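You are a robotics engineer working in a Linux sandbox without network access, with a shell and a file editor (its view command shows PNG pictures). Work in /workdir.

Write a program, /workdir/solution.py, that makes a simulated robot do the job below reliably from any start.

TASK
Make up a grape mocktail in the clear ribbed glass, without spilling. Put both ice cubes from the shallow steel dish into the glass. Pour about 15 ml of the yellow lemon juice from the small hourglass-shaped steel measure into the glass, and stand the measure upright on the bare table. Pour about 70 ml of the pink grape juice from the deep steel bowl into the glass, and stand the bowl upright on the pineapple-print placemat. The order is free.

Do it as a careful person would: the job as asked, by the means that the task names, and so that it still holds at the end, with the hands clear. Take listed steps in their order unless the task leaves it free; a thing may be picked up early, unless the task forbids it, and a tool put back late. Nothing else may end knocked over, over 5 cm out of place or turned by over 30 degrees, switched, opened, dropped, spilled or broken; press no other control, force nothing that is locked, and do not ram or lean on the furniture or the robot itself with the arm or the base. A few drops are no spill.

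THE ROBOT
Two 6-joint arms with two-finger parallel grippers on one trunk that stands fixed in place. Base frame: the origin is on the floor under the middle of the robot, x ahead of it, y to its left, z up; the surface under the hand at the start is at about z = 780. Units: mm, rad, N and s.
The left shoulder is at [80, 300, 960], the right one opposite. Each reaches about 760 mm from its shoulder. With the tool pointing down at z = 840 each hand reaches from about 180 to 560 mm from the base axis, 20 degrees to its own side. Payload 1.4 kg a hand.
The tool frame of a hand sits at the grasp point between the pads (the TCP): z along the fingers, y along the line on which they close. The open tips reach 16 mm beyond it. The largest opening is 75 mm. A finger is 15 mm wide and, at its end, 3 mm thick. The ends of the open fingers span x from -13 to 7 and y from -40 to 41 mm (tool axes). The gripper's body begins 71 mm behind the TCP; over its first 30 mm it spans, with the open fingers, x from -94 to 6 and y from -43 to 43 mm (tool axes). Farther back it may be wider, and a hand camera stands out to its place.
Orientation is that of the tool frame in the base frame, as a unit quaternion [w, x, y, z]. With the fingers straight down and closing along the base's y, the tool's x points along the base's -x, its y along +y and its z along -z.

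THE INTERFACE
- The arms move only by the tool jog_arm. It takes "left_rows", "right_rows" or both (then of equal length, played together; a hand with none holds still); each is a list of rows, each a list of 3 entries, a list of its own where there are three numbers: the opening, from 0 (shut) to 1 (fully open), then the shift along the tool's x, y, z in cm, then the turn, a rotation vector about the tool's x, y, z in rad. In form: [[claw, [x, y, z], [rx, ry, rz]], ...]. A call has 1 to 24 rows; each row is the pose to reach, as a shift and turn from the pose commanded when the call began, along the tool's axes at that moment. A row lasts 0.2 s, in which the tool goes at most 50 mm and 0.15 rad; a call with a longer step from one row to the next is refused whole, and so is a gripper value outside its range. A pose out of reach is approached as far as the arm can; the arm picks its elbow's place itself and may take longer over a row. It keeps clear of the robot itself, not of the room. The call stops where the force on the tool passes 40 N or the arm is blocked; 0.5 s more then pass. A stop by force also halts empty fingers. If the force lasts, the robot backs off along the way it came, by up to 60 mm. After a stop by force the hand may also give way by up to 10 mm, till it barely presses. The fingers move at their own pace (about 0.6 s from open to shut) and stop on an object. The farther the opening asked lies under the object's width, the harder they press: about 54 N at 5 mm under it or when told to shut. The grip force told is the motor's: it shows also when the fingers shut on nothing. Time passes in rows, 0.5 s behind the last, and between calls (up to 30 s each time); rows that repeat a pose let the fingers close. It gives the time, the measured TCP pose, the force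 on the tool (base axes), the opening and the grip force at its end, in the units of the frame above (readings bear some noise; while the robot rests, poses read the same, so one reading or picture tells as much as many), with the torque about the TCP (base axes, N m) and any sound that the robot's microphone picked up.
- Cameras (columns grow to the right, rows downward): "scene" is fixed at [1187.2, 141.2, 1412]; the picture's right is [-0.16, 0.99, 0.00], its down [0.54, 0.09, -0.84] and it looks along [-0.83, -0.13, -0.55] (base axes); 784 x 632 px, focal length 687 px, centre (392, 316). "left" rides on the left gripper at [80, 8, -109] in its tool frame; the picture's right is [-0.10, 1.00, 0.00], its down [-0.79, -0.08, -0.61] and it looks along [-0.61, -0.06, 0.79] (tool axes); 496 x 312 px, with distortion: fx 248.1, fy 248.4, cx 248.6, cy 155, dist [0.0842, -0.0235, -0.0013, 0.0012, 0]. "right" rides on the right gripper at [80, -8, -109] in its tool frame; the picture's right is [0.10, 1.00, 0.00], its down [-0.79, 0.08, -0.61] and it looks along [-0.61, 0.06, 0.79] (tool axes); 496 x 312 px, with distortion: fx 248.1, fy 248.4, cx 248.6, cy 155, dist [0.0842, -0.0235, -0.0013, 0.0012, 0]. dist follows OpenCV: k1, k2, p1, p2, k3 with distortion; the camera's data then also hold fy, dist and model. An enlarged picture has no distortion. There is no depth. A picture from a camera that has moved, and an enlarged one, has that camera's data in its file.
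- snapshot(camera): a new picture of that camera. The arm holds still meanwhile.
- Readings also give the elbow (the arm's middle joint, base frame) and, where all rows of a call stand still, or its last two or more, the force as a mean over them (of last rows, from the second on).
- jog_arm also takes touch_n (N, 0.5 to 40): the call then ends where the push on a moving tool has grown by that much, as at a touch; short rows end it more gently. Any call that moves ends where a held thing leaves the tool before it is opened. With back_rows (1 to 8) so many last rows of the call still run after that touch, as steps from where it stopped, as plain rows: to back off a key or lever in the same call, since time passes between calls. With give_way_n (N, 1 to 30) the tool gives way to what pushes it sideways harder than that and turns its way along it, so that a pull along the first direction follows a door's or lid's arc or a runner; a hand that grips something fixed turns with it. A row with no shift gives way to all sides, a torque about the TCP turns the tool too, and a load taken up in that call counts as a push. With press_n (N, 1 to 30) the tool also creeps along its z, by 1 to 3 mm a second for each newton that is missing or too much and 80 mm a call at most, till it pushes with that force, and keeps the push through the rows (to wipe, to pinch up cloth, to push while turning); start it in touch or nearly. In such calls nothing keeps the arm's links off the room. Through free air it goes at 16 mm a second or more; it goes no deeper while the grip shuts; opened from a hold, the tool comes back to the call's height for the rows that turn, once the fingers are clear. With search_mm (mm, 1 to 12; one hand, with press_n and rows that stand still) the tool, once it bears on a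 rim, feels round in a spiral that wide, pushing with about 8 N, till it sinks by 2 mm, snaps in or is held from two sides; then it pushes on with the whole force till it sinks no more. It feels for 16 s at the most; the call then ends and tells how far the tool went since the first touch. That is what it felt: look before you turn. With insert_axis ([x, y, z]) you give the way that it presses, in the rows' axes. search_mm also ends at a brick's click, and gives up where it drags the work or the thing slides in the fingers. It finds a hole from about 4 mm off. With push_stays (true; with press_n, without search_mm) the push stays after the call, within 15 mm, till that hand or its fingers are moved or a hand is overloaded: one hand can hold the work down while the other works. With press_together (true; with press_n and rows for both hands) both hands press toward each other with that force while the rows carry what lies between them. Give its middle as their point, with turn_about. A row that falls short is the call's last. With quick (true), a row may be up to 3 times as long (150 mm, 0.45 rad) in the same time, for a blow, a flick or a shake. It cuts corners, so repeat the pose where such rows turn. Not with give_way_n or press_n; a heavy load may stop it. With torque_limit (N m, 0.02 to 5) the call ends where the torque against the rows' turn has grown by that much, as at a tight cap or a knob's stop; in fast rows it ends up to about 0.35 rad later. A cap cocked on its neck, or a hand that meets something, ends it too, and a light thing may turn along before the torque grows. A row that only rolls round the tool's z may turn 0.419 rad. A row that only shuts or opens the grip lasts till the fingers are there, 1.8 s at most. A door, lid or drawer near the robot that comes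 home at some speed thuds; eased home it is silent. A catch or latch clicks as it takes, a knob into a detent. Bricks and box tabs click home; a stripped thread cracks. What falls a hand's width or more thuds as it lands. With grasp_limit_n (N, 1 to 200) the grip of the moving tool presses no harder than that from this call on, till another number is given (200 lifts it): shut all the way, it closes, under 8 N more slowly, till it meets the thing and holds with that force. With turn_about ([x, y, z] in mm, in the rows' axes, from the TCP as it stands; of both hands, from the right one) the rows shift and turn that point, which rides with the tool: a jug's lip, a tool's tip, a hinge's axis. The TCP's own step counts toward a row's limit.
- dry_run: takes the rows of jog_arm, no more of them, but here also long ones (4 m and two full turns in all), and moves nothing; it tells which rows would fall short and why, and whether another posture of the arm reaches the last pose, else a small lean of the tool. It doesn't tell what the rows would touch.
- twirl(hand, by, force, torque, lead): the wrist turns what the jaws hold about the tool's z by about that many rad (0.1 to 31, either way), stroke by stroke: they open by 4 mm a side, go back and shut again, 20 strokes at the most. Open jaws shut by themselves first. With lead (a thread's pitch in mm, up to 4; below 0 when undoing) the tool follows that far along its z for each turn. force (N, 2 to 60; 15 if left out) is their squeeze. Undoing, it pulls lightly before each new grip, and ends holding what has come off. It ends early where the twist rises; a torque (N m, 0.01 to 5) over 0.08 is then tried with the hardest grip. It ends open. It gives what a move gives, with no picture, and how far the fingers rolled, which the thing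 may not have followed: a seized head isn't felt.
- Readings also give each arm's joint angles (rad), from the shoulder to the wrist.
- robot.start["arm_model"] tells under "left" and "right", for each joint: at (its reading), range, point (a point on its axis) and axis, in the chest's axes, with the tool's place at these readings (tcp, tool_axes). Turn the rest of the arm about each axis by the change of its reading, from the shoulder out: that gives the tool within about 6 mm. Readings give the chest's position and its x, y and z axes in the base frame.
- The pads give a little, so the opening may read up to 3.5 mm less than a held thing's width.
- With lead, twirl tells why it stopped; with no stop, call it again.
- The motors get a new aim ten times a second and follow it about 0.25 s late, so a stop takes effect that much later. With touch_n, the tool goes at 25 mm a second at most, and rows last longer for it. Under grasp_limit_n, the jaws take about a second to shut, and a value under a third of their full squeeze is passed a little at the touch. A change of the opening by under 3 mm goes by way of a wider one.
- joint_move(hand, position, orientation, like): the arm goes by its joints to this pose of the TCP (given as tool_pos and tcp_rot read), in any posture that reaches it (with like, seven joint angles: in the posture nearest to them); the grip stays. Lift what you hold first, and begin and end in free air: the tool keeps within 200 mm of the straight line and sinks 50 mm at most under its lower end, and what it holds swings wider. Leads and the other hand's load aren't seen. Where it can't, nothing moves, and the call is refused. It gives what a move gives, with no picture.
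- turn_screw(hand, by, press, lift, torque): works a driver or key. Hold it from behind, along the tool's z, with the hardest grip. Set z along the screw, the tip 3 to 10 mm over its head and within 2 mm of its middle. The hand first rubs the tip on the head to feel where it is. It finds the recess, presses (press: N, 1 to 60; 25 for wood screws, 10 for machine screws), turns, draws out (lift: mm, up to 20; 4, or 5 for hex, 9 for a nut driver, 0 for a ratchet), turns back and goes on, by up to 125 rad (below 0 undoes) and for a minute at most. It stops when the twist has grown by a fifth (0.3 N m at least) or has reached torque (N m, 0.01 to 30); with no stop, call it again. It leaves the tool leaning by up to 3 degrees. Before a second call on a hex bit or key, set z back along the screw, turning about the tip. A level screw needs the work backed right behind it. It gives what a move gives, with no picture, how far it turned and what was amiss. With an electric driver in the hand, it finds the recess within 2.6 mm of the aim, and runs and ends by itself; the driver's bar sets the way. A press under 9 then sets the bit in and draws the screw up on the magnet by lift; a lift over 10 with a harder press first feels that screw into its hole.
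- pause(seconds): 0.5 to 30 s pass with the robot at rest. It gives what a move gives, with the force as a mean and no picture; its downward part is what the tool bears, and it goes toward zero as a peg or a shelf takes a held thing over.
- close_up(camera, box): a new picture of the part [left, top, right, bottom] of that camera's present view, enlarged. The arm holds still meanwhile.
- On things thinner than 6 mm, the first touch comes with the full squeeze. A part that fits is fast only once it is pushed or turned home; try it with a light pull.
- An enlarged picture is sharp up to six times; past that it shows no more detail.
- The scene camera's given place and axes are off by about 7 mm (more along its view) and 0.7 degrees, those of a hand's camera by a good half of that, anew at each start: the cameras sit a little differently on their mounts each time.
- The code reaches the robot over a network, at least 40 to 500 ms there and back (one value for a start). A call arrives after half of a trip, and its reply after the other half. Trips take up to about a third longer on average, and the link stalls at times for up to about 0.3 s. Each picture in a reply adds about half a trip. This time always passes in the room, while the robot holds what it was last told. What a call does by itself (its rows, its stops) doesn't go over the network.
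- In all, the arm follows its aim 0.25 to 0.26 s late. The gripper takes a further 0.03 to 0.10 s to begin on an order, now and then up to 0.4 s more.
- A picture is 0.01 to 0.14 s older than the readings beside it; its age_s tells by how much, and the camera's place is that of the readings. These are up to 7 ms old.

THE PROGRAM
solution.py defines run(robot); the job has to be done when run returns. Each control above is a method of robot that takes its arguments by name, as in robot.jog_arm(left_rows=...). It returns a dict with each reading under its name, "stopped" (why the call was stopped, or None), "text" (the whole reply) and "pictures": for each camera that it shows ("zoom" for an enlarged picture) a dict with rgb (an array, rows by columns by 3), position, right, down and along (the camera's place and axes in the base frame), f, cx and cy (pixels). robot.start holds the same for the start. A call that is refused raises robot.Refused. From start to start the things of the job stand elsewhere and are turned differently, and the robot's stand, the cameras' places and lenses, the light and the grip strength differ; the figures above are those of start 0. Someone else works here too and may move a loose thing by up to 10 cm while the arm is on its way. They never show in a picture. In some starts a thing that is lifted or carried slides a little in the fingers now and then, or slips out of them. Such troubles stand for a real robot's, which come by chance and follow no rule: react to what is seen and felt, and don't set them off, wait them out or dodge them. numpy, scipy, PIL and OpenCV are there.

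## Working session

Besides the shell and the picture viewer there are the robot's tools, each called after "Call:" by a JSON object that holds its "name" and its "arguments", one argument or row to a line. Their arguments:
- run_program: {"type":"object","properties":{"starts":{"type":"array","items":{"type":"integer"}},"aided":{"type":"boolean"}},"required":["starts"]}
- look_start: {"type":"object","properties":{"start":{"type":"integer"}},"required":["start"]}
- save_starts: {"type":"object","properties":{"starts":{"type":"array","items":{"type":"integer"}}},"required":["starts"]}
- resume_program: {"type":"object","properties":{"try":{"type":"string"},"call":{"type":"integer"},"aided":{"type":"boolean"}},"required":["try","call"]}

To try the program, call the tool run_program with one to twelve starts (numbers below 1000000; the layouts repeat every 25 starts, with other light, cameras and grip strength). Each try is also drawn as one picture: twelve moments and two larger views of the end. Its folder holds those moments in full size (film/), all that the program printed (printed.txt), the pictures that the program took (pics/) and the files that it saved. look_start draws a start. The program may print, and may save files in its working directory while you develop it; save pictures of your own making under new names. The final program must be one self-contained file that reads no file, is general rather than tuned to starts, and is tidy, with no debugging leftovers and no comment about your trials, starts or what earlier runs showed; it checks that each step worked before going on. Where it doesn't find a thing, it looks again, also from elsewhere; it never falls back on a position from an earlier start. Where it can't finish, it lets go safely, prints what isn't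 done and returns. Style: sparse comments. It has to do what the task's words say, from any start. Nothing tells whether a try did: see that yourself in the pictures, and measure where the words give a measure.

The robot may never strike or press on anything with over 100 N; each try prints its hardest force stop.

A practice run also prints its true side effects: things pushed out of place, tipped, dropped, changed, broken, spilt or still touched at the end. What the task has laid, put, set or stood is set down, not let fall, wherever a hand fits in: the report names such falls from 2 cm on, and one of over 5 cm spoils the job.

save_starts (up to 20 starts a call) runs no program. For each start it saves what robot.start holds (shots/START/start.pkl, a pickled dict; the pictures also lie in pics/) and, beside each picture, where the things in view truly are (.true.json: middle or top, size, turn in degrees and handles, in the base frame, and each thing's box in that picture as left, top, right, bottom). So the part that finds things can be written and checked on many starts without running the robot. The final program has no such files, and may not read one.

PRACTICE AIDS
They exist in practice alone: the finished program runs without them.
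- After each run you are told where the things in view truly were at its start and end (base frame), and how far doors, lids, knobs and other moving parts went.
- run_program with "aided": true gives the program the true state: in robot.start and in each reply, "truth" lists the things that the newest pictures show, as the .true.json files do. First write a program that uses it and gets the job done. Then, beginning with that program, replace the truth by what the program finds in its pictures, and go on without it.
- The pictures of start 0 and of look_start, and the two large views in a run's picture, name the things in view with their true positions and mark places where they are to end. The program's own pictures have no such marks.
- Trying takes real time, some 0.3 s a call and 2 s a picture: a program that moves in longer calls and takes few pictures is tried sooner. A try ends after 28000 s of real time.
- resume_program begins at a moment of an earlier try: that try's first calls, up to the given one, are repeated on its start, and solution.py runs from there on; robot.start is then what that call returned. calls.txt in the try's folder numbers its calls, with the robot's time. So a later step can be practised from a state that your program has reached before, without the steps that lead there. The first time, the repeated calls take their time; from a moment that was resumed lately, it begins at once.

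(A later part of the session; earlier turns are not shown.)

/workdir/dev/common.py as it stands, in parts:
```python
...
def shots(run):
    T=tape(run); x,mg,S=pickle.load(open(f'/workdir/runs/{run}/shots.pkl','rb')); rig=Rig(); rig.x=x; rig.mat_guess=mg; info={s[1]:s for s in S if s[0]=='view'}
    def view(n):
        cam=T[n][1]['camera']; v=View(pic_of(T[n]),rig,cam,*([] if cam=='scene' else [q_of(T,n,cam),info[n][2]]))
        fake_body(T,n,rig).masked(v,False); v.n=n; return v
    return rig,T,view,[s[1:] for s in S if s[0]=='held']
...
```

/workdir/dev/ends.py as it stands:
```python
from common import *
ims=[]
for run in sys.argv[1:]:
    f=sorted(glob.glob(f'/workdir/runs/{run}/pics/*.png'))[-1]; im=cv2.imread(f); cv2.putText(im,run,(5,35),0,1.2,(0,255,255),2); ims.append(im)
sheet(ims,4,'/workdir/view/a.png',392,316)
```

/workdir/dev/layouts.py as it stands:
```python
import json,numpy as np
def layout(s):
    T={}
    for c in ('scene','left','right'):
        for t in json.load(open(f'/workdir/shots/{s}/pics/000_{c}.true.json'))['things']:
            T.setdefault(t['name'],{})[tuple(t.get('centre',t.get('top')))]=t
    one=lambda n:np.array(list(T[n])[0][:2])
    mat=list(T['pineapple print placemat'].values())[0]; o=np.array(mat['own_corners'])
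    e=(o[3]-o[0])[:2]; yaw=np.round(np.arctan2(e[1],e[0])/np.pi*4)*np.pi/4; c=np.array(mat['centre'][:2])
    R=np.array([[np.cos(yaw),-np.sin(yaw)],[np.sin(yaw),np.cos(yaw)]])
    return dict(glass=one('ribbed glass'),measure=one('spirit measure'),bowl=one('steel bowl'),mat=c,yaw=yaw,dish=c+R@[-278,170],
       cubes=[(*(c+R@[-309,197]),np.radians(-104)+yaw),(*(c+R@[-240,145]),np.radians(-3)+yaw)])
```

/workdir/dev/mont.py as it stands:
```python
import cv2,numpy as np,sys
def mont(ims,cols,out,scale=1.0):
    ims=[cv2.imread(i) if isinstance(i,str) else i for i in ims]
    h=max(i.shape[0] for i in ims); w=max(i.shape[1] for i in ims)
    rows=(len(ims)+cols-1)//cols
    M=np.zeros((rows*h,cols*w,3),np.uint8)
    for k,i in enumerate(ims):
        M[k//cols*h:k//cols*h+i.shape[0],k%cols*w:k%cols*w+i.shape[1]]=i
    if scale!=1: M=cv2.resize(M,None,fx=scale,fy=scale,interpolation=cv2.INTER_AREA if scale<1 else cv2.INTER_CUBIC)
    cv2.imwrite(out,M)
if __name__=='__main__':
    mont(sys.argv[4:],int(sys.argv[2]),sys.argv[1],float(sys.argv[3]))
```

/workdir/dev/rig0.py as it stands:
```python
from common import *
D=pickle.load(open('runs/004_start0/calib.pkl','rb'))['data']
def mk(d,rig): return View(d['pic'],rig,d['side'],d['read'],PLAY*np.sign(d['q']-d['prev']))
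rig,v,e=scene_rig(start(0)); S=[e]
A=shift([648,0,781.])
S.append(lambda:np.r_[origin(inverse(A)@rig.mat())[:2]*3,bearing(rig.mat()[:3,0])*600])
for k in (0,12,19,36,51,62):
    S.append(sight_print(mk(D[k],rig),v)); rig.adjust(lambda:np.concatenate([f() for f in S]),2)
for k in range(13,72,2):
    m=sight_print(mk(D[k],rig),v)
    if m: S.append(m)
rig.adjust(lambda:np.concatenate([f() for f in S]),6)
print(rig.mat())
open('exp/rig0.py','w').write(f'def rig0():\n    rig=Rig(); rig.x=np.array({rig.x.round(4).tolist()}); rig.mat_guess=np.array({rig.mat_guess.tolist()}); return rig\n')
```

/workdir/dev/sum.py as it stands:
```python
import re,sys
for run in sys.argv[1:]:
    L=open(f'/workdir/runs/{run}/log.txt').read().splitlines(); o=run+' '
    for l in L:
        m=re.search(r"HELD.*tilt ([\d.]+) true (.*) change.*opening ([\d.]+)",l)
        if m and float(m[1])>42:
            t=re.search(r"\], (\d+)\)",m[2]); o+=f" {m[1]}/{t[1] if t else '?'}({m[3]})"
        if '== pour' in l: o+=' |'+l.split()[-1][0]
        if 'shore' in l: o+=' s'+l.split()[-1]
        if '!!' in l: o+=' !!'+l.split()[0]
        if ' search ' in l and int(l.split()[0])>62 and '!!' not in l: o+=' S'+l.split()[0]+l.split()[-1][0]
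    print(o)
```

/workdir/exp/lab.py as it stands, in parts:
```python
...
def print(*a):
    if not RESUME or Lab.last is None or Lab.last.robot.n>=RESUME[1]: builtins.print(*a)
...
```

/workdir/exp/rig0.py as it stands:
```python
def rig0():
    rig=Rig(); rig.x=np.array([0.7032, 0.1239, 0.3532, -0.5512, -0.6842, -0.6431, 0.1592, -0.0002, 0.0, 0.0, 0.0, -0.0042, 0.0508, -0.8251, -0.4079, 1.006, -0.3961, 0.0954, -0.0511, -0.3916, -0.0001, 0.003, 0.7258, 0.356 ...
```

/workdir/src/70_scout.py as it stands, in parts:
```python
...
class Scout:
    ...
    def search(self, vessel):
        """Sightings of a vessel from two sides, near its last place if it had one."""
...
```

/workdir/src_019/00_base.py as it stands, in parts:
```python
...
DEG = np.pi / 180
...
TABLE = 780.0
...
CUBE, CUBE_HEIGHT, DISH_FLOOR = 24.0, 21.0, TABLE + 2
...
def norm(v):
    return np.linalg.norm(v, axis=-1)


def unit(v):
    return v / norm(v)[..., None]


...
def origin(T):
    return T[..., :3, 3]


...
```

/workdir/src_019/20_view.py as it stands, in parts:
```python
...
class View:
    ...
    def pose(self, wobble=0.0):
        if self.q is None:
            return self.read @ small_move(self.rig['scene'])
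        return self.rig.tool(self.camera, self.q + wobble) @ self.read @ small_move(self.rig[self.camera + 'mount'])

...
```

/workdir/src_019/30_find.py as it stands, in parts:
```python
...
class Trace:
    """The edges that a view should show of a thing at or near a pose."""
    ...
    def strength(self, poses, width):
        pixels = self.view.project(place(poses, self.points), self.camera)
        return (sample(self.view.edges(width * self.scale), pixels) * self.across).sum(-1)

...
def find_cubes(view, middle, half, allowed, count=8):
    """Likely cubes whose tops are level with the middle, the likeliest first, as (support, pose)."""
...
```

```bash
cd /workdir && cat src/20_view.py
```

```text
# Pictures

FAR = 1e4


class View:
    """A picture, placed in the table's frame by the rig."""

    def __init__(self, picture, rig, camera, reading=None, q=None):
        self.rig, self.camera, self.q = rig, camera, q
        self.rgb = np.asarray(picture['rgb'], np.float32)
        self.size = np.array(self.rgb.shape[1::-1])
        self.focal = np.array([picture['f'], picture.get('fy', picture['f'])])
        self.centre = np.array([picture['cx'], picture['cy']]) - .5
        self.dist = np.asarray(picture.get('dist', np.zeros(5)), float)
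        self.read = shift(picture['position'])
        u, _, v = np.linalg.svd(np.column_stack([picture[k] for k in ('right', 'down', 'along')]))
        self.read[:3, :3] = u @ v
        self.free = np.full(self.size[::-1], FAR, np.float32)
        self.edge_maps = {}
        if q is not None:
            self.read = inverse(chain(camera, reading)[0]) @ self.read

    def pose(self, wobble=0.0):
        if self.q is None:
            return self.read @ small_move(self.rig['scene'])
        return self.rig.tool(self.camera, self.q + wobble) @ self.read @ small_move(self.rig[self.camera + 'mount'])

    def project(self, points, pose=None):
        p = place(inverse(self.pose() if pose is None else pose), points)
        x, y = np.moveaxis(p[..., :2] / np.maximum(p[..., 2:], 1e-3), -1, 0).clip(-9, 9)
        k1, k2, p1, p2 = self.dist[:4]
        r = np.minimum(x * x + y * y, 2)
        grow = 1 + k1 * r + k2 * r * r
        return self.centre + self.focal * np.stack([x * grow + 2 * p1 * x * y + p2 * (r + 2 * x * x),
                                                    y * grow + 2 * p2 * x * y + p1 * (r + 2 * y * y)], -1)

    def rays(self, pixels):
        flat = ((np.asarray(pixels, float) - self.centre) / self.focal).reshape(-1, 1, 2)
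        xy = cv2.undistortPoints(flat, np.eye(3), self.dist).reshape(np.shape(pixels))
        return np.concatenate([xy, np.ones_like(xy[..., :1])], -1)

    def on_level(self, rays, z):
        T = self.pose()
        d = rays @ T[:3, :3].T
        return origin(T) + d * ((z - T[2, 3]) / np.minimum(d[..., 2:], -1e-3))

    def cover(self, bodies):
        """Notes how far each pixel sees before it meets one of some convex bodies, each given as points."""
        pose = self.pose()
        ahead = (points[(points - origin(pose)) @ pose[:3, 2] > 15] for points in bodies)
        self.free[:] = FAR
        for distance, points in sorted(((norm(p.mean(0) - origin(pose)), p) for p in ahead if len(p) > 2),
                                       key=lambda body: -body[0]):
            cv2.fillConvexPoly(self.free, cv2.convexHull(np.int32(self.project(points, pose))), distance)
        self.free = cv2.erode(self.free, np.ones((5, 5), np.uint8))
        return self

    def shows(self, pixels, border=2, distance=FAR):
        at = np.int32(np.clip(pixels, 0, self.size - 1))
        inside = ((pixels > border) & (pixels < self.size - 1 - border)).all(-1)
        return inside & (self.free[at[..., 1], at[..., 0]] >= distance)

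    def sees(self, points):
        return self.shows(self.project(points), distance=norm(points - origin(self.pose())) + 5)

    def frame(self, points, most=4.5):
        """A box for an enlarged picture of the points."""
        pixels = self.project(points).clip(0, self.size)
        low, high = pixels.min(0), pixels.max(0)
        extent = self.size * np.clip(((high - low) / self.size).max(), 1 / most, 1)
        corner = np.clip((low + high - extent) / 2, 0, self.size - extent)
        return [int(v) for v in (*corner, *(corner + extent))]

    def colours(self, pixels):
        return sample(self.rgb, pixels)

    def edges(self, width):
        """Edge strength against the local contrast, as a vector at twice the edge's angle, smeared to a width."""
        level = max(round(2 * np.log2(width)), -1)
        if not self.edge_maps:
            gy, gx = np.gradient(np.sqrt(blur(self.rgb, .8) + 10), axis=(0, 1))
            xx, yy, xy = (gx * gx).sum(-1), (gy * gy).sum(-1), (gx * gy).sum(-1)
            usual = .5 * (xx + yy) + blur(xx + yy, 3) + 4 * np.median(xx + yy) + 1e-3
            self.edge_maps[-1] = np.float32(np.dstack([xx - yy, 2 * xy]) / usual[..., None])
        if level not in self.edge_maps:
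            self.edge_maps[level] = blur(self.edge_maps[-1], 2 ** (level / 2)) * (1 + 2 ** level) ** .4
        return self.edge_maps[level]

    def flatten(self, grid):
        pixels = self.project(grid)
        return self.colours(pixels), self.shows(pixels)


def sample(image, pixels):
    rows = np.float32(pixels).reshape(-1, *np.shape(pixels)[-2:])
    values = [cv2.remap(image, part, None, cv2.INTER_LINEAR, borderMode=cv2.BORDER_REPLICATE)
              for part in np.array_split(rows, len(rows) // 30000 + 1)]
    return np.concatenate(values).reshape(np.shape(pixels)[:-1] + image.shape[2:])


def level_grid(middle, half, step):
    nx, ny = (np.ones(2) * half / step).astype(int)
    x, y = np.meshgrid(np.arange(-nx, nx + 1) * step, np.arange(-ny, ny + 1) * step)
    return np.dstack([x, y, 0 * x]) + middle


def blur(image, sigma):
    return cv2.GaussianBlur(np.float32(image), (0, 0), sigma)


def find_mat(view):
    """Pose of the bright rectangle with teal leaves; its x points away from the robot."""
    step, middle = 5.0, np.array([600.0, 0.0, MAT_TOP])
    image, seen = view.flatten(level_grid(middle, 1000, step))
    r, g, b = np.moveaxis(image, -1, 0)
    teal = seen & (g > 1.25 * r + 12) & (g > .9 * b) & (b > r + 10)
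    if teal.sum() < 40:
        return None
    white = np.percentile(g[seen & (blur(teal, 4) > .05)], 75)
    bright = np.float32(np.where(teal, 1, np.clip((g / white - .55) * 5, -1, 1)) * seen)
    inner = tuple(int(v) + 1 for v in 2 * MAT_HALF / step)
    centre, best = (len(g) - 1) / 2, (0, None)
    for yaw in np.arange(-90, 90, 1.5):
        M = cv2.getRotationMatrix2D((centre, centre), yaw, 1)
        light, leaves = (cv2.warpAffine(np.float32(a), M, g.shape) for a in (bright, teal))

        def total(a, grow):
            return cv2.boxFilter(a, -1, (inner[0] + grow, inner[1] + grow), normalize=False)

        score = 7 * total(light, 0) - 3 * total(light, 10) - 3 * total(light, -10) + 10 * total(leaves, 0)
        row, col = np.unravel_index(score.argmax(), score.shape)
        if score[row, col] > best[0]:
            best = score[row, col], shift(middle) @ turn(UP, yaw * DEG) @ shift(
                [(col - centre) * step, (row - centre) * step, 0])
    T = best[1]
    return T if T is None or T[:2, 0] @ T[:2, 3] > 0 else T @ turn(UP, np.pi)


def sight_mat_edges(view, reach):
    """Misses of the placemat's edges as seen, as a function of the rig."""
    rig, rays, normals = view.rig, [], []
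    for normal in (X, Y, -X, -Y):
        along = np.cross(UP, normal)
        line = normal * (abs(normal[:2]) @ MAT_HALF) + between(-along, along, 30) * (abs(along[:2]) @ MAT_HALF - 12)
        pixels = view.project(place(rig.mat(), line[:, None] + between(-normal, normal, 61) * reach))
        green = view.colours(pixels)[..., 1]
        inside, outside = green[:, :8].mean(1), green[:, -8:].mean(1)
        level = (green - outside[:, None]) / np.maximum(inside - outside, 1)[:, None]
        for i in np.flatnonzero(view.shows(pixels).all(1) & (inside > outside + 60)):
            k = max(np.argmax(level[i] < .62), 1)
            rays.append(view.rays(pixels[i, k - 1:k + 1].mean(0)))
            normals.append(normal[:2])
    rays, normals = np.reshape(rays, (-1, 3)), np.reshape(normals, (-1, 2))

    def misses():
        on_mat = place(inverse(rig.mat()), view.on_level(rays, MAT_TOP))[:, :2]
        return ((on_mat * normals).sum(1) - abs(normals) @ MAT_HALF) / (reach / 6)
    return misses


def print_pattern(image):
    smooth = blur(image, 1)
    tone = np.log(smooth + 25)
    pattern = np.dstack([tone[..., 0] - tone[..., 2], tone[..., 1] - tone[..., 0], smooth[..., 1] / 300])
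    return pattern - blur(pattern, 7)


def peak(score):
    """Sub-pixel place (x, y) of a well-rounded maximum inside the array, else None."""
    i, j = np.unravel_index(score.argmax(), score.shape)
    s = score[i - 1:i + 2, j - 1:j + 2]
    if s.shape != (3, 3):
        return None
    mixed = (s[2, 2] + s[0, 0] - s[2, 0] - s[0, 2]) / 4
    curve = -np.array([[s[1, 2] + s[1, 0] - 2 * s[1, 1], mixed], [mixed, s[2, 1] + s[0, 1] - 2 * s[1, 1]]])
    weak, strong = np.linalg.eigvalsh(curve)
    if weak <= .12 * strong:
        return None
    return np.array([j, i]) + np.linalg.solve(curve, [(s[1, 2] - s[1, 0]) / 2, (s[2, 1] - s[0, 1]) / 2])


def match_print(view, scene, pose, scale, half, reach, least):
    """Pairs of pixels, in a hand's view and in the scene view, that show the same spot of the placemat."""
    pixels = np.dstack(np.meshgrid(*[(np.arange(n // scale) + .5) * scale - .5 for n in view.size]))
    rays = view.rays(pixels) @ pose[:3, :3].T
    spots = origin(pose) + rays * (MAT_TOP - pose[2, 3]) / np.minimum(rays[..., 2:], -1e-3)
    in_scene = scene.project(spots)
    usable = (view.shows(pixels) & scene.shows(in_scene) & (rays[..., 2] < -.35)
              & (abs(place(inverse(view.rig.mat()), spots)[..., :2]) < MAT_HALF + 45).all(-1))
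    usable = cv2.erode(np.uint8(usable), np.ones((2 * half + 1,) * 2, np.uint8), borderValue=0)
    expected = print_pattern(scene.colours(in_scene))
    actual = cv2.copyMakeBorder(print_pattern(view.colours(pixels)), *[reach] * 4, cv2.BORDER_REPLICATE)
    here, there, gap = [], [], 12 // scale
    for i, j in np.argwhere(usable[::gap, ::gap]) * gap:
        patch = expected[i - half:i + half + 1, j - half:j + half + 1]
        if patch.std() < .02:
            continue
        score = cv2.matchTemplate(actual[i - half:i + half + 2 * reach + 1, j - half:j + half + 2 * reach + 1],
                                  patch, cv2.TM_CCOEFF_NORMED)
        at = peak(score) if score.max() > least else None
        if at is not None:
            here.append(pixels[i, j] + (at - reach) * scale)
            there.append(in_scene[i, j])
    return np.reshape(here, (-1, 2)), np.reshape(there, (-1, 2))


def sight_print(view, scene):
    """Misses between a hand's view and the scene view of the placemat's print; None if they don't match."""
    start = pose = view.pose()
    spread = np.array([12, 12, 12, 4 * DEG, 4 * DEG, 4 * DEG])
    x = np.zeros(6)
    for scale, half, reach, least in ((2, 11, 24, .55), (2, 9, 5, .65), (1, 12, 4, .75)):
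        here, there = match_print(view, scene, pose, scale, half, reach, least)
        if len(here) < 10:
            return None
        rays = scene.rays(there)
        spots = scene.on_level(rays, MAT_TOP)

        def off(x):
            return np.r_[(view.project(spots, start @ small_move(x * spread)) - here).ravel(), x * scale / 2]

        for width in (reach * scale / 3, reach * scale / 10):
            x = least_squares(off, x, loss='cauchy', f_scale=width, max_nfev=25).x
        pose = start @ small_move(x * spread)
    good = norm(view.project(spots, pose) - here) < .8
    if good.sum() < 20 or good.mean() < .6:
        return None
    here, rays, weight = here[good], rays[good], min(np.sqrt(120 / good.sum()), 2)
    return sighting(view, lambda: scene.on_level(rays, MAT_TOP), here, weight)


def sighting(view, spots, pixels, weight):
    """Misses of spots in a hand's view, less what the joints' wobble explains, as a function of the rig."""
    moved = view.project(spots(), view.pose(np.diag(WOBBLE))) - view.project(spots())
    _, sizes, ways = np.linalg.svd(moved.reshape(6, -1) * weight, full_matrices=False)

    def misses():
        off = (view.project(spots()) - pixels).ravel() * weight
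        return off - (ways @ off * (1 - 1 / np.hypot(1, sizes))) @ ways
    return misses
```

```bash
cd /workdir && export OMP_NUM_THREADS=1; for s in 31 32; do echo "== $s"; grep -n "FAULT\|!!\|stray\|grip\|==" runs/024_start$s/log.txt | cut -c1-230 | head -40; tail -25 runs/024_start$s/printed.txt | cut -c1-250; done; ls runs/024_start31
```

```text
== 31
21:  59   126 == add_ice 
28:  63   131 == take_cube 
38:  77   151 grip 0 -> 23.5 miss [-0.7 -0.2 -0.5]
39:  78   153 == drop_cube 
52:  92   169 grip 0 -> 23.5 miss [0.7 0.2 0.4]
53:  93   170 grip 32 -> 32.5 miss [ 0.5  0.  -0.4]
60:  98   176 == take_cube 
68: 110   193 grip 0 -> 23.5 miss [1.5 1.  1.5]
69: 114   202 grip 31 -> 31.4 miss [-1.5  1.1 -2.6]
70: 115   205 grip 0 -> 0.0 miss [-2.6  0.1 -3.4]
71: 115   205 FAULT drop [273.5 188.7 961.5] [([310.0, 188.0, 804.0], 90), ([316.0, 189.0, 828.0], 90)]
72: 115   205 == drop_cube 
85: 127   215 grip 0 -> 0.0 miss [ 0.2 -1.2  0.7]
86: 128   218 !! drop_cube Trouble the ice cube has slipped out ['drop_cube']
87: 129   219 grip 0 -> 0.0 miss [-0.6 -0.2  0.4]
88: 130   220 grip 10 -> 10.1 miss [-1.   0.   0.8]
89: 130   220 == add_ice 
96: 134   223 stray [array([299.9, 185.2, 945.7]), array([357.4, 367.1, 816. ]), array([301. , 185.2, 895. ])]
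151: 188   288 !! stray_cubes Trouble an ice cube is not to be seen ['stray_cubes']
152: 188   288 == add_ice 
159: 192   292 stray [array([299.9, 185.2, 945.7]), array([357.4, 367.1, 816. ]), array([301. , 185.2, 895. ])]
203: 236   352 !! stray_cubes Trouble an ice cube is not to be seen ['stray_cubes']
204: 236   352 == add_ice 
211: 240   356 stray [array([299.9, 185.2, 945.7]), array([357.4, 367.1, 816. ]), array([301. , 185.2, 895. ])]
220: 248   362 == take_cube 
232: 266   387 grip 0 -> 0.0 miss [0.3 1.5 0.2]
233: 267   388 grip 38 -> 38.1 miss [0.6 0.7 0.4]
234: 268   390 !! take_cube Trouble the fingers did not get hold of the ice cube ['take_cube']
235: 269   393 == add_juice measure
240: 271   393 == take measure
241: 272   397 plan left grip [  1.2   0.  -49.1] axis [-6.4  0.  -7.7]
252: 283   412 grip 0 -> 23.8 miss [ 0.6 -0.5 -0.7]
253: 284   414 == pour measure
273: 308   443 == stand measure
280: 317   462 grip 64 -> 63.3 miss [-1.6 -0.   1.5]
283: 320   467 == add_juice bowl
288: 322   467 == take bowl
289: 323   473 plan left grip [ 55.8   0.  -20.3] axis [-4.6  4.2 -7.8]
299: 338   492 grip 0 -> 5.9 miss [1.6 1.9 3.7]
300: 339   494 == pour bowl
fault 31 ('drop', 2, 0.75)
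128 !! drop_cube the ice cube has slipped out
188 !! stray_cubes an ice cube is not to be seen
236 !! stray_cubes an ice cube is not to be seen
268 !! take_cube the fingers did not get hold of the ice cube
421 !! take_cube an ice cube has been moved
464 !! take_cube an ice cube has been moved
495 !! take_cube an ice cube is out of reach
529 !! take_cube an ice cube is out of reach
569 !! take_cube an ice cube is out of reach
598 !! take_cube an ice cube is out of reach
Not done: putting both ice cubes into the glass (an ice cube is out of reach).
== 32
22:  60   127 == add_ice 
29:  65   138 == take_cube 
37:  80   162 grip 0 -> 23.5 miss [-1.7 -1.8 -2.2]
38:  84   172 grip 31 -> 31.4 miss [ 0.5 -1.6 -2.9]
39:  85   175 grip 0 -> 0.0 miss [ 0.3 -1.  -4.5]
40:  85   175 FAULT drop [ 408.2 -109.   940.8] [([407.0, -114.0, 802.0], 0), ([458.0, 95.0, 792.0], 0)]
41:  85   175 == drop_cube 
58:  99   184 grip 0 -> 0.0 miss [ 0.5 -0.7 -1.4]
59: 100   186 !! drop_cube Trouble the ice cube has slipped out ['drop_cube']
60: 101   187 grip 0 -> 0.0 miss [-0.3 -1.  -1.3]
61: 102   188 grip 10 -> 9.9 miss [-0.7 -1.2 -1.4]
62: 102   188 == add_ice 
69: 107   197 == take_cube 
78: 122   221 grip 0 -> 23.5 miss [ 0.5 -1.4  1.1]
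79: 123   223 == drop_cube 
95: 140   239 grip 0 -> 23.1 miss [0.4 0.3 1.1]
96: 141   241 grip 32 -> 32.1 miss [-0.3  1.   1.1]
103: 147   252 stray [array([ 409.3, -109.1,  944. ]), array([421.3, 121.1, 816. ]), array([ 409.5, -107. ,  895. ])]
142: 192   334 == take_cube 
151: 204   354 grip 0 -> 0.0 miss [-1.2 -0.1 -2.7]
152: 205   355 grip 38 -> 37.9 miss [-1.5 -0.5 -2.7]
153: 206   357 !! take_cube Trouble the fingers did not get hold of the ice cube ['take_cube']
154: 207   359 == add_ice 
161: 212   370 stray [array([ 409.3, -109.1,  944. ]), array([421.3, 121.1, 816. ]), array([ 409.5, -107. ,  895. ])]
203: 259   448 !! stray_cubes Trouble an ice cube is not to be seen ['stray_cubes']
204: 259   448 == add_ice 
211: 265   463 stray [array([ 409.3, -109.1,  944. ]), array([421.4, 121.1, 816. ]), array([ 409.5, -107.1,  895. ])]
250: 310   541 == take_cube 
259: 324   562 grip 0 -> 0.0 miss [ 0.7 -0.3 -0.2]
260: 325   564 grip 38 -> 37.9 miss [ 0.7 -0.3 -0.2]
261: 326   566 !! take_cube Trouble the fingers did not get hold of the ice cube ['take_cube']
262: 327   568 == add_juice measure
267: 329   568 == take measure
268: 330   573 plan right grip [  1.2   0.  -49.1] axis [-6.4  0.  -7.7]
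285: 345   587 grip 0 -> 23.0 miss [-0.6  1.1 -1.2]
286: 346   589 == pour measure
309: 372   615 == stand measure
321: 390   637 grip 64 -> 64.1 miss [-2.8  1.  -3.5]
324: 393   641 == add_juice bowl
329: 395   641 == take bowl
fault 32 ('drop', 1, 1.0)
100 !! drop_cube the ice cube has slipped out
206 !! take_cube the fingers did not get hold of the ice cube
259 !! stray_cubes an ice cube is not to be seen
326 !! take_cube the fingers did not get hold of the ice cube
503 !! stray_cubes an ice cube is not to be seen
539 !! take_cube the fingers did not get hold of the ice cube
579 !! take_cube the fingers did not get hold of the ice cube
625 !! stray_cubes an ice cube is not to be seen
Not done: putting both ice cubes into the glass (an ice cube is not to be seen).
calls.txt
film
film.png
log.txt
pics
printed.txt
shots.pkl
solution.py
tape.pkl
```

```bash
cd /workdir && cat src/30_find.py; cat dev/v.py
```

```text
# Finding things by their edges

def doubled(normals):
    """Unit normals as vectors at twice their angle, for which an edge's sign doesn't matter."""
    return np.stack([normals[..., 0] ** 2 - normals[..., 1] ** 2, 2 * normals[..., 0] * normals[..., 1]], -1)


def outline_spots(views, outlines, middle, half, step, count, allowed):
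    """The places on a level where the edges best fit one of the outlines (points, normals), and which one."""
    grid = level_grid(middle, half, step)
    field, cover = 0, 0
    for view in views:
        pixels = view.project(grid)
        edges = sample(view.edges(.5 * step * view.focal[0] / norm(middle - origin(view.pose()))), pixels)
        normals = heading(bearing(edges) / 2)[..., :2]
        normals = np.dstack([(np.gradient(pixels, axis=axis) * normals).sum(-1) for axis in (1, 0)])
        shown = view.shows(pixels)
        field, cover = field + doubled(unit(normals + 1e-9)) * (norm(edges) * shown)[..., None], cover + shown
    field = np.float32(field / np.sqrt(np.maximum(cover, 1))[..., None])
    scores = []
    for points, normals in outlines:
        reach = int(abs(points).max() / step) + 1
        kernel = np.zeros((2 * reach + 1, 2 * reach + 1, 2), np.float32)
        np.add.at(kernel, tuple(np.int32(np.round(points[:, 1::-1] / step) + reach).T), doubled(normals))
        scores.append(sum(cv2.filter2D(field[..., c], -1, kernel[..., c], borderType=cv2.BORDER_CONSTANT)
                          for c in (0, 1)))
    score = np.max(scores, 0) * allowed(grid)
    tops = np.argwhere((score == maximum_filter(score, reach + 1)) & (score > 0))
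    tops = sorted(map(tuple, tops), key=lambda top: -score[top])[:count]
    return [(grid[top], np.argmax([s[top] for s in scores])) for top in tops]


def cube_contour(eye):
    """Like Vessel.rim, from the middle of an ice cube's top; its creases count less than its outline."""
    first, a, b, along = combinations(np.arange(3), [-1, 1], [-1, 1], np.linspace(-.7, .7, 6))
    axes = np.eye(3)
    faces = a[:, None] * axes[(first + 1) % 3], b[:, None] * axes[(first + 2) % 3]
    points = (sum(faces) + along[:, None] * axes[first]) * (np.array([CUBE, CUBE, CUBE_HEIGHT]) / 2 - .6)
    points -= CUBE_HEIGHT / 2 * UP
    facing = sum(((eye - points) * face).sum(-1) > 0 for face in faces)
    return points, axes[first], np.take([0, 1, .3], facing) * norm(np.cross(unit(eye), axes[first]))


class Trace:
    """The edges that a view should show of a thing at or near a pose."""

    def __init__(self, view, contour, pose):
        self.view, self.camera, self.pose = view, view.pose(), pose
        eye = place(inverse(pose), origin(self.camera))
        self.points, ways, weights = contour(eye)
        self.weights = weights * view.sees(place(pose, self.points))
        self.normals = unit(np.cross(ways, self.points - eye)) @ pose[:3, :3].T
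        here, onward = view.project(place(pose, [self.points, self.points + ways / 10]))
        self.across, self.scale = -doubled(unit(onward - here + 1e-9)), view.focal[0] / norm(eye)

    def strength(self, poses, width):
        pixels = self.view.project(place(poses, self.points), self.camera)
        return (sample(self.view.edges(width * self.scale), pixels) * self.across).sum(-1)

    def support(self, width):
        return self.strength(self.pose, width) @ self.weights / max(self.weights.sum(), 14)


def climb(views, contour, poses, count, widths, crowd):
    """The parameters (each of spread 1) of the pose that fits best, by a search that narrows with the edges."""
    rng = np.random.default_rng(0)
    traces = [Trace(view, contour, poses(np.zeros(count))) for view in views]
    x = rng.normal(size=(4 * crowd, count)) * rng.uniform(.1, 1.3, (4 * crowd, 1))
    for width in widths:
        fit = sum(trace.strength(poses(x), width) @ trace.weights for trace in traces)
        best = x[np.argsort(.22 * (x * x).sum(1) - fit)[:crowd // 20]]
        a, b, c = best[rng.integers(0, len(best), (3, crowd))]
        x = np.vstack([best, a + (b - c) * rng.uniform(0, .8, (crowd, 1)) + rng.normal(size=a.shape) * width / 25])
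    return best[0]


def fit_standing(view, vessel, spot):
    """The rim's middle near a spot, and how well the view bears it out."""
    def poses(x):
        return shift(spot + x @ [4 * X, 4 * Y])

    pose = poses(climb([view], vessel.rim, poses, 2, np.geomspace(.8, .2, 4), 200))
    return origin(pose), Trace(view, vessel.rim, pose).support(.5)


def fit_slip(views, vessel, tool, grip):
    """The pose of a held vessel, which may have slid and swung between the fingers."""
    def poses(x):
        return tool @ small_move(x.clip(-3, 3) * [3.5, 2.5, 3.5, .03, .14, .03]) @ inverse(grip)

    return poses(climb(views, vessel.contour, poses, 6, np.geomspace(1.6, .3, 14), 1000))


def fit_finely(views, vessel, rough, side):
    """A held vessel's pose near a rough one; None if that is in doubt or rests on its own hand's view alone."""
    def poses(x):
        return rough @ shift(middle) @ small_move(x @ np.diag([1, 1, 1, .02, .02, 0])[:5]) @ shift(-middle)

    middle, traces = -vessel.height / 2 * UP, []
    for view in views:
        x = climb([view], vessel.contour, lambda x: poses(1.2 * x), 5, np.geomspace(.7, .1, 12), 400)
        trace = Trace(view, vessel.contour, poses(1.2 * x))
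        if trace.support(.3) > .5:
            traces.append((trace, np.sqrt(trace.weights) * (trace.strength(trace.pose, .3) > .3)))
    if all(trace.view.camera == side for trace, _ in traces):
        return None

    # Each camera may be placed a little wrongly, but the shape in its picture holds all the same.
    def misses(x):
        return np.concatenate([x[:5] / 4, x[5:] / 1.5] + [
            ((place(poses(x[:5]) - trace.pose, trace.points) + off) * trace.normals).sum(1) * weights / .5
            for off, (trace, weights) in zip(x[5:].reshape(-1, 3), traces)])

    fit = least_squares(misses, np.zeros(5 + 3 * len(traces)), loss='soft_l1')
    doubts = np.sqrt(np.diag(inverse(fit.jac.T @ fit.jac + 1e-6 * np.eye(len(fit.x)))))
    return poses(fit.x[:5]) if (doubts[:5] < [2.3, 2.3, 2.3, .7, .7]).all() else None


def shore_support(view, vessel, pose, depths):
    """How well the view shows the juice's edge somewhere between two depths under a vessel's rim."""
    return max(Trace(view, partial(vessel.shore, depth), pose).support(.4) for depth in np.arange(*depths, .5))


def rim_spots(views, vessel, middle, half, allowed, count=6):
    ring = vessel.ring(240)
    spots = outline_spots(views, [(ring, heading(bearing(ring)))], np.r_[middle[:2], vessel.top], half, 1.5, count,
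                          allowed)
    return [spot for spot, _ in spots]


def holds_grapes(view, at):
    """Whether the inside of a dish is speckled and purple rather than smooth and grey."""
    image, seen = view.flatten(level_grid(np.r_[at[:2], TABLE + 18], 39, 1.5))
    tone = np.log(blur(image.mean(-1), 1) + 10)
    green = 2 * image[..., 1] / (image[..., 0] + image[..., 2] + 1)
    return seen.any() and np.median(abs(tone - blur(tone, 5))[seen]) - .08 > np.median(green[seen]) - .97


def find_cubes(view, middle, half, allowed, count=8):
    """Likely cubes whose tops are level with the middle, the likeliest first, as (support, pose)."""
    yaws = np.arange(9) * 10 * DEG
    side, along = combinations(around(4), np.linspace(-9, 9, 19))
    squares = [((CUBE / 2 - .6) * heading(side + yaw) + along[:, None] * heading(side + yaw + np.pi / 2),
                heading(side + yaw)) for yaw in yaws]
    found = []
    for spot, k in outline_spots([view], squares, middle, half, 1.0, count, allowed):
        def poses(x):
            return shift(spot + x[..., :2] @ [3 * X, 3 * Y]) @ turn(UP, yaws[k] + x[..., 2] * 8 * DEG)

        pose = poses(climb([view], cube_contour, poses, 3, np.geomspace(1.2, .4, 5), 120))
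        found.append((Trace(view, cube_contour, pose).support(.6), pose))
    found.sort(key=lambda cube: -cube[0])
    return [cube for i, cube in enumerate(found)
            if all(norm(origin(cube[1]) - origin(better[1])) > CUBE - 3 for better in found[:i])]


import sys; sys.path.insert(0,'/workdir/dev')
from common import *
ims=[]
for a in sys.argv[1:]:
    run,ns=a.split(':'); rig,T,view,H=shots(run)
    for n in ns.split(','):
        w=view(int(n)); im=shown(w); cv2.putText(im,f'{run} {n} {w.camera}',(5,25),0,.8,(0,255,255),2); ims.append(im)
sheet(ims,3,'/workdir/view/a.png',440,330)
```

```bash
cd /workdir && for s in 31 32 29 30 33; do echo "== $s"; grep -v "  fit \| locate \|elsewhere" runs/024_start$s/log.txt | awk '/stray/{f=1} f' | grep -B1 -A2 "== take_cube" | grep "cubes" | sed 's/\.0\([],]\)/\1/g; s/  */ /g' | cut -c1-170; done
```

```text
== 31
 248 362 cubes left 248 [('0.77', [178, 86])] [([310, 188, 804], 90), ([316, 189, 828], 90)]
 259 376 cubes scene 258 [('0.55', [172, 86])] [([310, 188, 804], 90), ([316, 189, 828], 90)]
 410 600 cubes left 410 [('0.73', [177, 227])] [([309, 186, 815], 63), ([323, 191, 835], 93)]
 419 612 cubes scene 418 [('0.43', [173, 234])] [([309, 186, 815], 63), ([323, 191, 835], 93)]
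 453 668 cubes left 453 [('0.72', [469, 380])] [([309, 186, 815], 63), ([323, 191, 835], 93)]
 462 679 cubes scene 461 [('0.19', [467, 379])] [([309, 186, 815], 63), ([323, 191, 835], 93)]
 495 726 cubes left 495 [('0.65', [177, 270])] [([309, 186, 815], 63), ([323, 191, 835], 93)]
 529 762 cubes left 529 [('0.76', [177, 295])] [([309, 186, 815], 63), ([323, 191, 835], 93)]
 569 806 cubes left 569 [('0.74', [177, 295])] [([309, 186, 815], 63), ([323, 191, 835], 93)]
 598 838 cubes left 598 [('0.70', [178, 311])] [([309, 186, 815], 63), ([323, 191, 835], 93)]
== 32
 192 334 cubes left 192 [('0.64', [242, -1])] [([407, -114, 802], 0), ([406, -106, 825], 90)]
 201 347 cubes scene 200 [('0.23', [246, 2])] [([407, -114, 802], 0), ([406, -106, 825], 90)]
 310 541 cubes left 310 [('0.63', [241, -3])] [([407, -114, 802], 0), ([406, -106, 825], 90)]
 319 554 cubes scene 318 [('0.06', [233, 0])] [([407, -114, 802], 0), ([406, -106, 825], 90)]
 525 848 cubes left 525 [('0.65', [241, -2])] [([404, -113, 818], 25), ([406, -99, 836], 79)]
 534 862 cubes scene 533 [('0.19', [246, 4])] [([404, -113, 818], 25), ([406, -99, 836], 79)]
 562 918 cubes left 562 [('0.65', [242, -1])] [([404, -113, 818], 25), ([406, -99, 836], 79)]
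 571 932 cubes scene 570 [('0.04', [231, 3])] [([404, -113, 818], 25), ([406, -99, 836], 79)]
== 29
 145 223 cubes left 145 [('1.04', [482, 94])] [([482, 92, 790], 180), ([434, 87, 804], 90)]
 154 232 cubes left 154 [('0.60', [477, 91])] [([482, 92, 790], 180), ([434, 87, 804], 90)]
== 30
 138 235 cubes left 138 [('0.71', [341, 222])] [([347, 222, 790], 0), ([363, 173, 804], 90)]
 148 250 cubes scene 147 [('0.32', [339, 225])] [([347, 222, 790], 0), ([363, 173, 804], 90)]
== 33
```

```bash
cd /workdir && export OMP_NUM_THREADS=1; python dev/v.py 024_start31:248,410,453,495 024_start32:192,525 024_start29:145 024_start30:138,148; grep "cubes" runs/024_start31/log.txt | awk '$1>=258 && $1<=262' | cut -c1-120;  grep "cubes" runs/024_start32/log.txt | awk '$1>=200 && $1<=203' | cut -c1-120; grep "cubes" runs/024_start30/log.txt | awk '$1>=130 && $1<=150' | cut -c1-120
```

```text
 259   376   cubes scene 258 [('0.55', [172.0, 86.0])] [([310.0, 188.0, 804.0], 90), ([316.0, 189.0, 828.0], 90)]
 259   376   cubes left 259 [('0.23', [171.0, 92.0])] [([310.0, 188.0, 804.0], 90), ([316.0, 189.0, 828.0], 90)]
 201   347   cubes scene 200 [('0.23', [246.0, 2.0])] [([407.0, -114.0, 802.0], 0), ([406.0, -106.0, 825.0], 90)]
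 201   347   cubes right 201 [('0.62', [241.0, -3.0])] [([407.0, -114.0, 802.0], 0), ([406.0, -106.0, 825.0], 90)]
 132   229   cubes left 132 [('0.29', [363.0, 330.0]), ('0.22', [395.0, 384.0]), ('0.17', [423.0, 387.0])] [([347.0, 222
 133   229   cubes scene 133 [('0.61', [523.0, 41.0]), ('0.39', [499.0, 287.0]), ('0.39', [234.0, 145.0])] [([347.0, 222
 135   233   cubes left 135 [('0.27', [524.0, 30.0])] [([347.0, 222.0, 790.0], 0), ([363.0, 173.0, 804.0], 90)]
 137   235   cubes left 137 [('0.76', [342.0, 222.0]), ('0.57', [391.0, 192.0]), ('0.55', [236.0, 178.0])] [([347.0, 222
 138   235   cubes left 138 [('0.71', [341.0, 222.0])] [([347.0, 222.0, 790.0], 0), ([363.0, 173.0, 804.0], 90)]
 148   250   cubes scene 147 [('0.32', [339.0, 225.0])] [([347.0, 222.0, 790.0], 0), ([363.0, 173.0, 804.0], 90)]
 148   250   cubes left 148 [('0.81', [340.0, 223.0])] [([347.0, 222.0, 790.0], 0), ([363.0, 173.0, 804.0], 90)]
```

View /workdir/view/a.png

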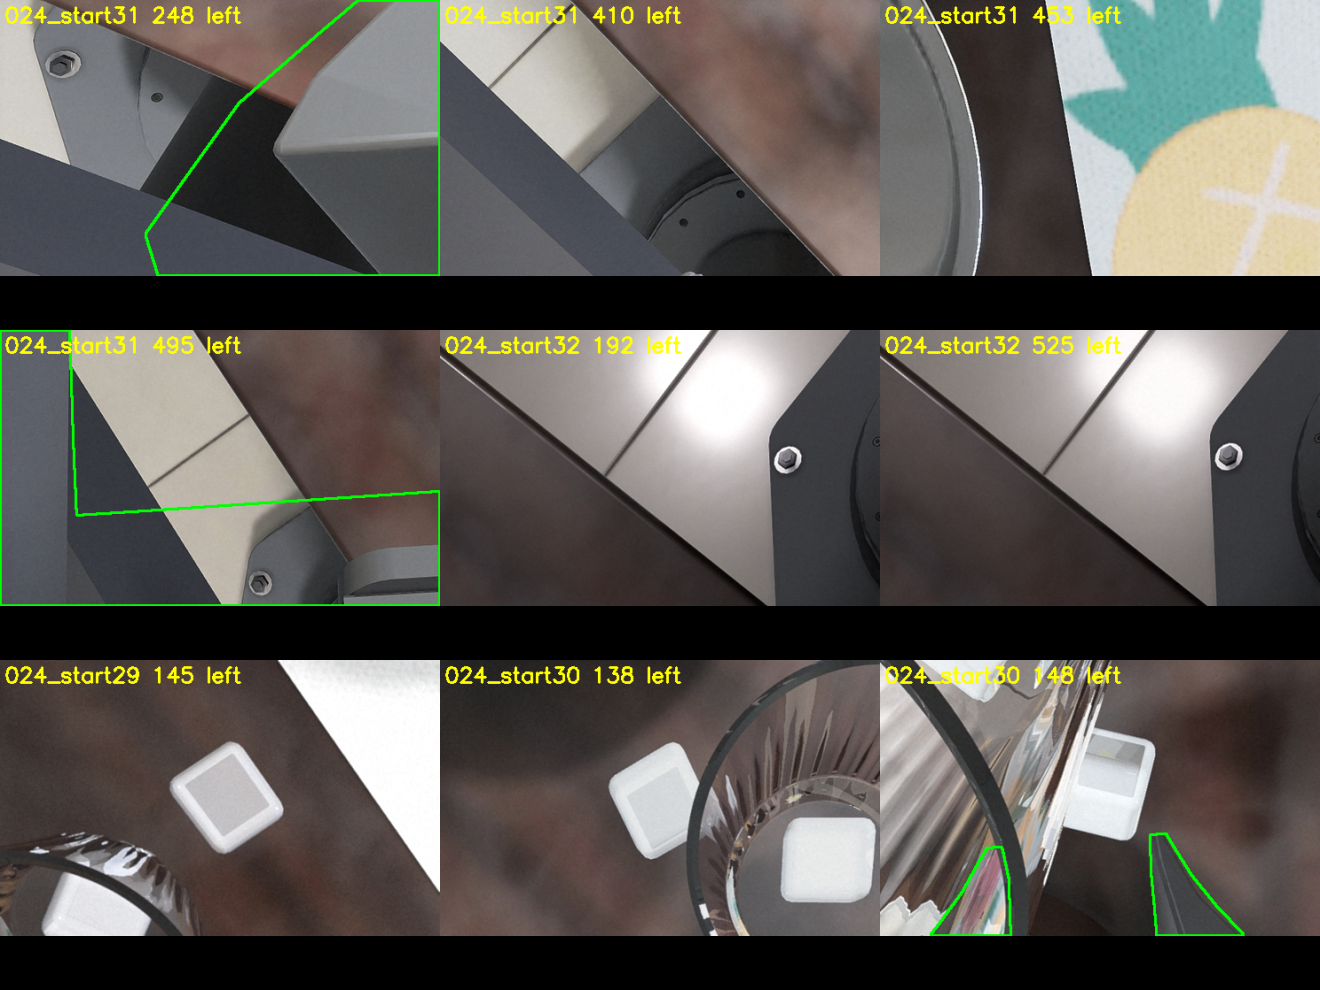

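```bash
cd /workdir && export OMP_NUM_THREADS=1; grep -l "slipped out\|did not get hold" runs/*/printed.txt; cat > dev/t38.py <<'E'
from common import *
import re
rows=[]
for run in sys.argv[1:]:
    rig,T,view,H=shots(run); on=False
    for l in open(f'/workdir/runs/{run}/log.txt'):
        if ' stray ' in l: on=True
        if '== drop_cube' in l or '== add_' in l: on=False
        m=re.search(r"cubes (\w+) (\d+) (\[.*?\)\]|\[\]) (\[.*)",l)
        if not(on and m): continue
        tr=[np.array(c[:2]) for c,_ in eval(m[4]) if c[2]<797]
        for c,p in eval(m[3]):
            if float(c)<.55: continue
            w=view(int(m[2])); spot=np.r_[p,TABLE+CUBE_HEIGHT+1]
            f=find_cubes(w,spot,30,lambda g:norm(g-spot)<5,2)
            if not f: continue
            s,P=f[0]; t=Trace(w,cube_contour,P); st=t.strength(P,.6)
            cov=(st>.3)@t.weights/max(t.weights.sum(),14); cl=np.minimum(st,.7)@t.weights/max(t.weights.sum(),14)
            rows.append((any(norm(x-p)<20 for x in tr),round(s,2),round(cov,2),round(cl,2),run,m[1],m[2],p,round(np.arcsin(unit(origin(w.pose())-spot)[2])/DEG)))
for r in sorted(rows,key=lambda r:(r[0],r[2]))[-40:]: print(*r)
print(len(rows))
E
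cd dev && python t38.py 024_start29 024_start30 024_start31 024_start32 024_start33
```

```text
runs/018_start0/printed.txt
runs/018_start5/printed.txt
runs/024_start29/printed.txt
runs/024_start30/printed.txt
runs/024_start31/printed.txt
runs/024_start32/printed.txt
runs/024_start33/printed.txt
runs/024_start35/printed.txt
False 0.65 0.67 0.42 024_start32 left 525 [241.0, -2.0] 68
False 0.58 0.68 0.36 024_start32 right 287 [241.0, -212.0] 76
False 0.64 0.68 0.41 024_start32 left 310 [241.0, -3.0] 68
False 0.52 0.69 0.42 024_start30 left 137 [391.0, 192.0] 76
False 0.61 0.69 0.46 024_start31 left 141 [262.0, 202.0] 77
False 0.65 0.7 0.42 024_start31 left 216 [178.0, 293.0] 72
False 0.83 0.7 0.49 024_start32 right 154 [241.0, -176.0] 75
False 0.84 0.7 0.49 024_start32 right 219 [241.0, -173.0] 75
False 0.59 0.7 0.47 024_start32 scene 247 [572.0, -169.0] 53
False 0.84 0.7 0.49 024_start32 right 272 [241.0, -174.0] 75
False 0.69 0.71 0.47 024_start31 left 247 [277.0, 225.0] 72
False 0.64 0.71 0.46 024_start31 left 528 [179.0, 502.0] 50
False 0.76 0.72 0.47 024_start31 left 529 [177.0, 295.0] 72
False 0.56 0.72 0.5 024_start31 left 561 [525.0, 201.0] 87
False 0.6 0.72 0.45 024_start32 scene 148 [353.0, -100.0] 43
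False 0.6 0.72 0.44 024_start32 scene 213 [353.0, -100.0] 43
False 0.6 0.72 0.45 024_start32 scene 247 [353.0, -100.0] 43
False 0.6 0.72 0.45 024_start32 scene 266 [353.0, -100.0] 43
False 0.75 0.73 0.47 024_start31 left 569 [177.0, 295.0] 72
False 0.59 0.74 0.45 024_start32 scene 185 [353.0, -100.0] 43
False 0.59 0.74 0.44 024_start32 scene 303 [353.0, -100.0] 43
False 0.77 0.75 0.52 024_start31 left 248 [178.0, 86.0] 68
False 0.59 0.76 0.51 024_start32 scene 303 [572.0, -150.0] 53
False 0.6 0.78 0.51 024_start32 scene 185 [572.0, -150.0] 53
False 0.73 0.79 0.51 024_start31 left 410 [177.0, 227.0] 76
False 0.6 0.79 0.51 024_start32 scene 266 [572.0, -150.0] 53
False 0.62 0.79 0.52 024_start32 scene 509 [573.0, -150.0] 53
False 0.61 0.79 0.51 024_start32 scene 546 [573.0, -150.0] 53
False 0.62 0.79 0.52 024_start32 scene 586 [573.0, -150.0] 53
False 0.6 0.8 0.52 024_start32 scene 148 [572.0, -150.0] 53
False 0.6 0.8 0.52 024_start32 scene 213 [572.0, -150.0] 53
False 0.64 0.82 0.47 024_start31 left 540 [186.0, 257.0] 63
False 0.62 0.82 0.52 024_start32 scene 464 [573.0, -151.0] 53
False 0.91 0.84 0.58 024_start31 left 247 [178.0, 86.0] 68
True 0.7 0.65 0.48 024_start30 left 138 [341.0, 222.0] 81
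True 0.63 0.71 0.41 024_start29 left 154 [477.0, 91.0] 57
True 0.76 0.76 0.51 024_start30 left 137 [342.0, 222.0] 80
True 0.81 0.85 0.57 024_start30 left 148 [340.0, 223.0] 57
True 0.95 0.9 0.62 024_start29 scene 142 [482.0, 92.0] 58
True 1.03 0.98 0.69 024_start29 left 145 [482.0, 94.0] 87
86
```

```bash
cd /workdir && export OMP_NUM_THREADS=1; R=$(for s in 29 30 31 32 33 34 36 37 38 39 40; do echo 024_start$s; done); python dev/sum.py $R | cut -c1-220; python dev/amounts.py $R | cut -c1-200; python dev/ends.py $R
```

```text
024_start29  !!100 |m 57.1/57(23.2) s0.13 s0.55 |b 56.7/56(5.9) s0.21 s0.64
024_start30  !!97 S177g !!181 |m S208g !!211 |m 57.1/57(24.2) s0.20 s0.82 S243g !!247 S268g |b 57.0/57(6.0) s0.29 s0.60
024_start31  !!128 !!188 !!236 !!268 |m 57.4/57(23.5) s0.02 s0.49 |b 56.3/56(5.6) s0.03 s0.68 !!421 !!464 !!495 !!529 !!569 !!598
024_start32  !!100 !!206 !!259 !!326 |m 57.4/57(22.7) s0.11 s0.97 |b 56.7/57(5.0) s0.25 s0.79 !!503 !!539 !!579 !!625
024_start33  !!125 |m 56.5/57(23.1) s0.03 s1.13 |b 55.6/56(6.2) s0.05 s0.73
024_start34  S79g !!84 |m 60.2/60(22.1) s0.02 s0.61 |b 56.4/57(6.3) s0.07 s0.69
024_start36  |m S160g !!165 |m 55.0/58(23.1) s-0.19 s0.00 s0.17 s0.69 |b S220g !!223 |b 56.2/56(5.9) s0.03 s0.78
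024_start37  S140m !!144 |m 56.6/57(23.1) s-0.04 s0.97 S217b !!220 |b 56.8/56(5.4) s0.08 s0.87
024_start38  S147m !!151 |m 56.9/57(22.9) s0.14 s0.67 S227b !!231 |b 56.4/57(5.5) s0.14 s0.75
024_start39  S84d !!88 |m 56.7/57(22.5) s0.02 s1.01 |b 56.2/56(5.2) s0.06 s0.88
024_start40  S64d !!68 |m 56.4/57(23.6) s0.18 s0.91 |b 56.5/57(6.0) s0.21 s0.81
024_start29 | measure 8.4->29.4 = 17.6 ml | bowl 46.5->57.9 = 74.4 ml
024_start30 | measure 8.4->25.8 = 15.4 ml | bowl 46.5->58.2 = 76.7 ml
024_start31 | measure 8.5->25.0 = 14.7 ml | bowl 46.8->58.5 = 76.4 ml
024_start32 | measure 8.5->26.2 = 15.6 ml | bowl 46.6->59.0 = 80.1 ml
024_start33 | measure 8.6->25.8 = 15.1 ml | bowl 46.8->57.8 = 71.9 ml
024_start34 | measure 8.5->26.6 = 15.8 ml | bowl 47.0->59.1 = 78.3 ml
024_start36 | measure 8.5->24.8 = 14.6 ml | bowl 46.8->58.5 = 76.4 ml
024_start37 | measure 8.8->27.0 = 15.8 ml | bowl 46.8->58.2 = 74.9 ml
024_start38 | measure 8.5->24.0 = 14.0 ml | bowl 46.4->58.1 = 76.8 ml
024_start39 | measure 8.4->25.2 = 15.0 ml | bowl 46.8->58.5 = 76.4 ml
024_start40 | measure 8.8->25.5 = 14.8 ml | bowl 46.5->58.1 = 75.9 ml
```

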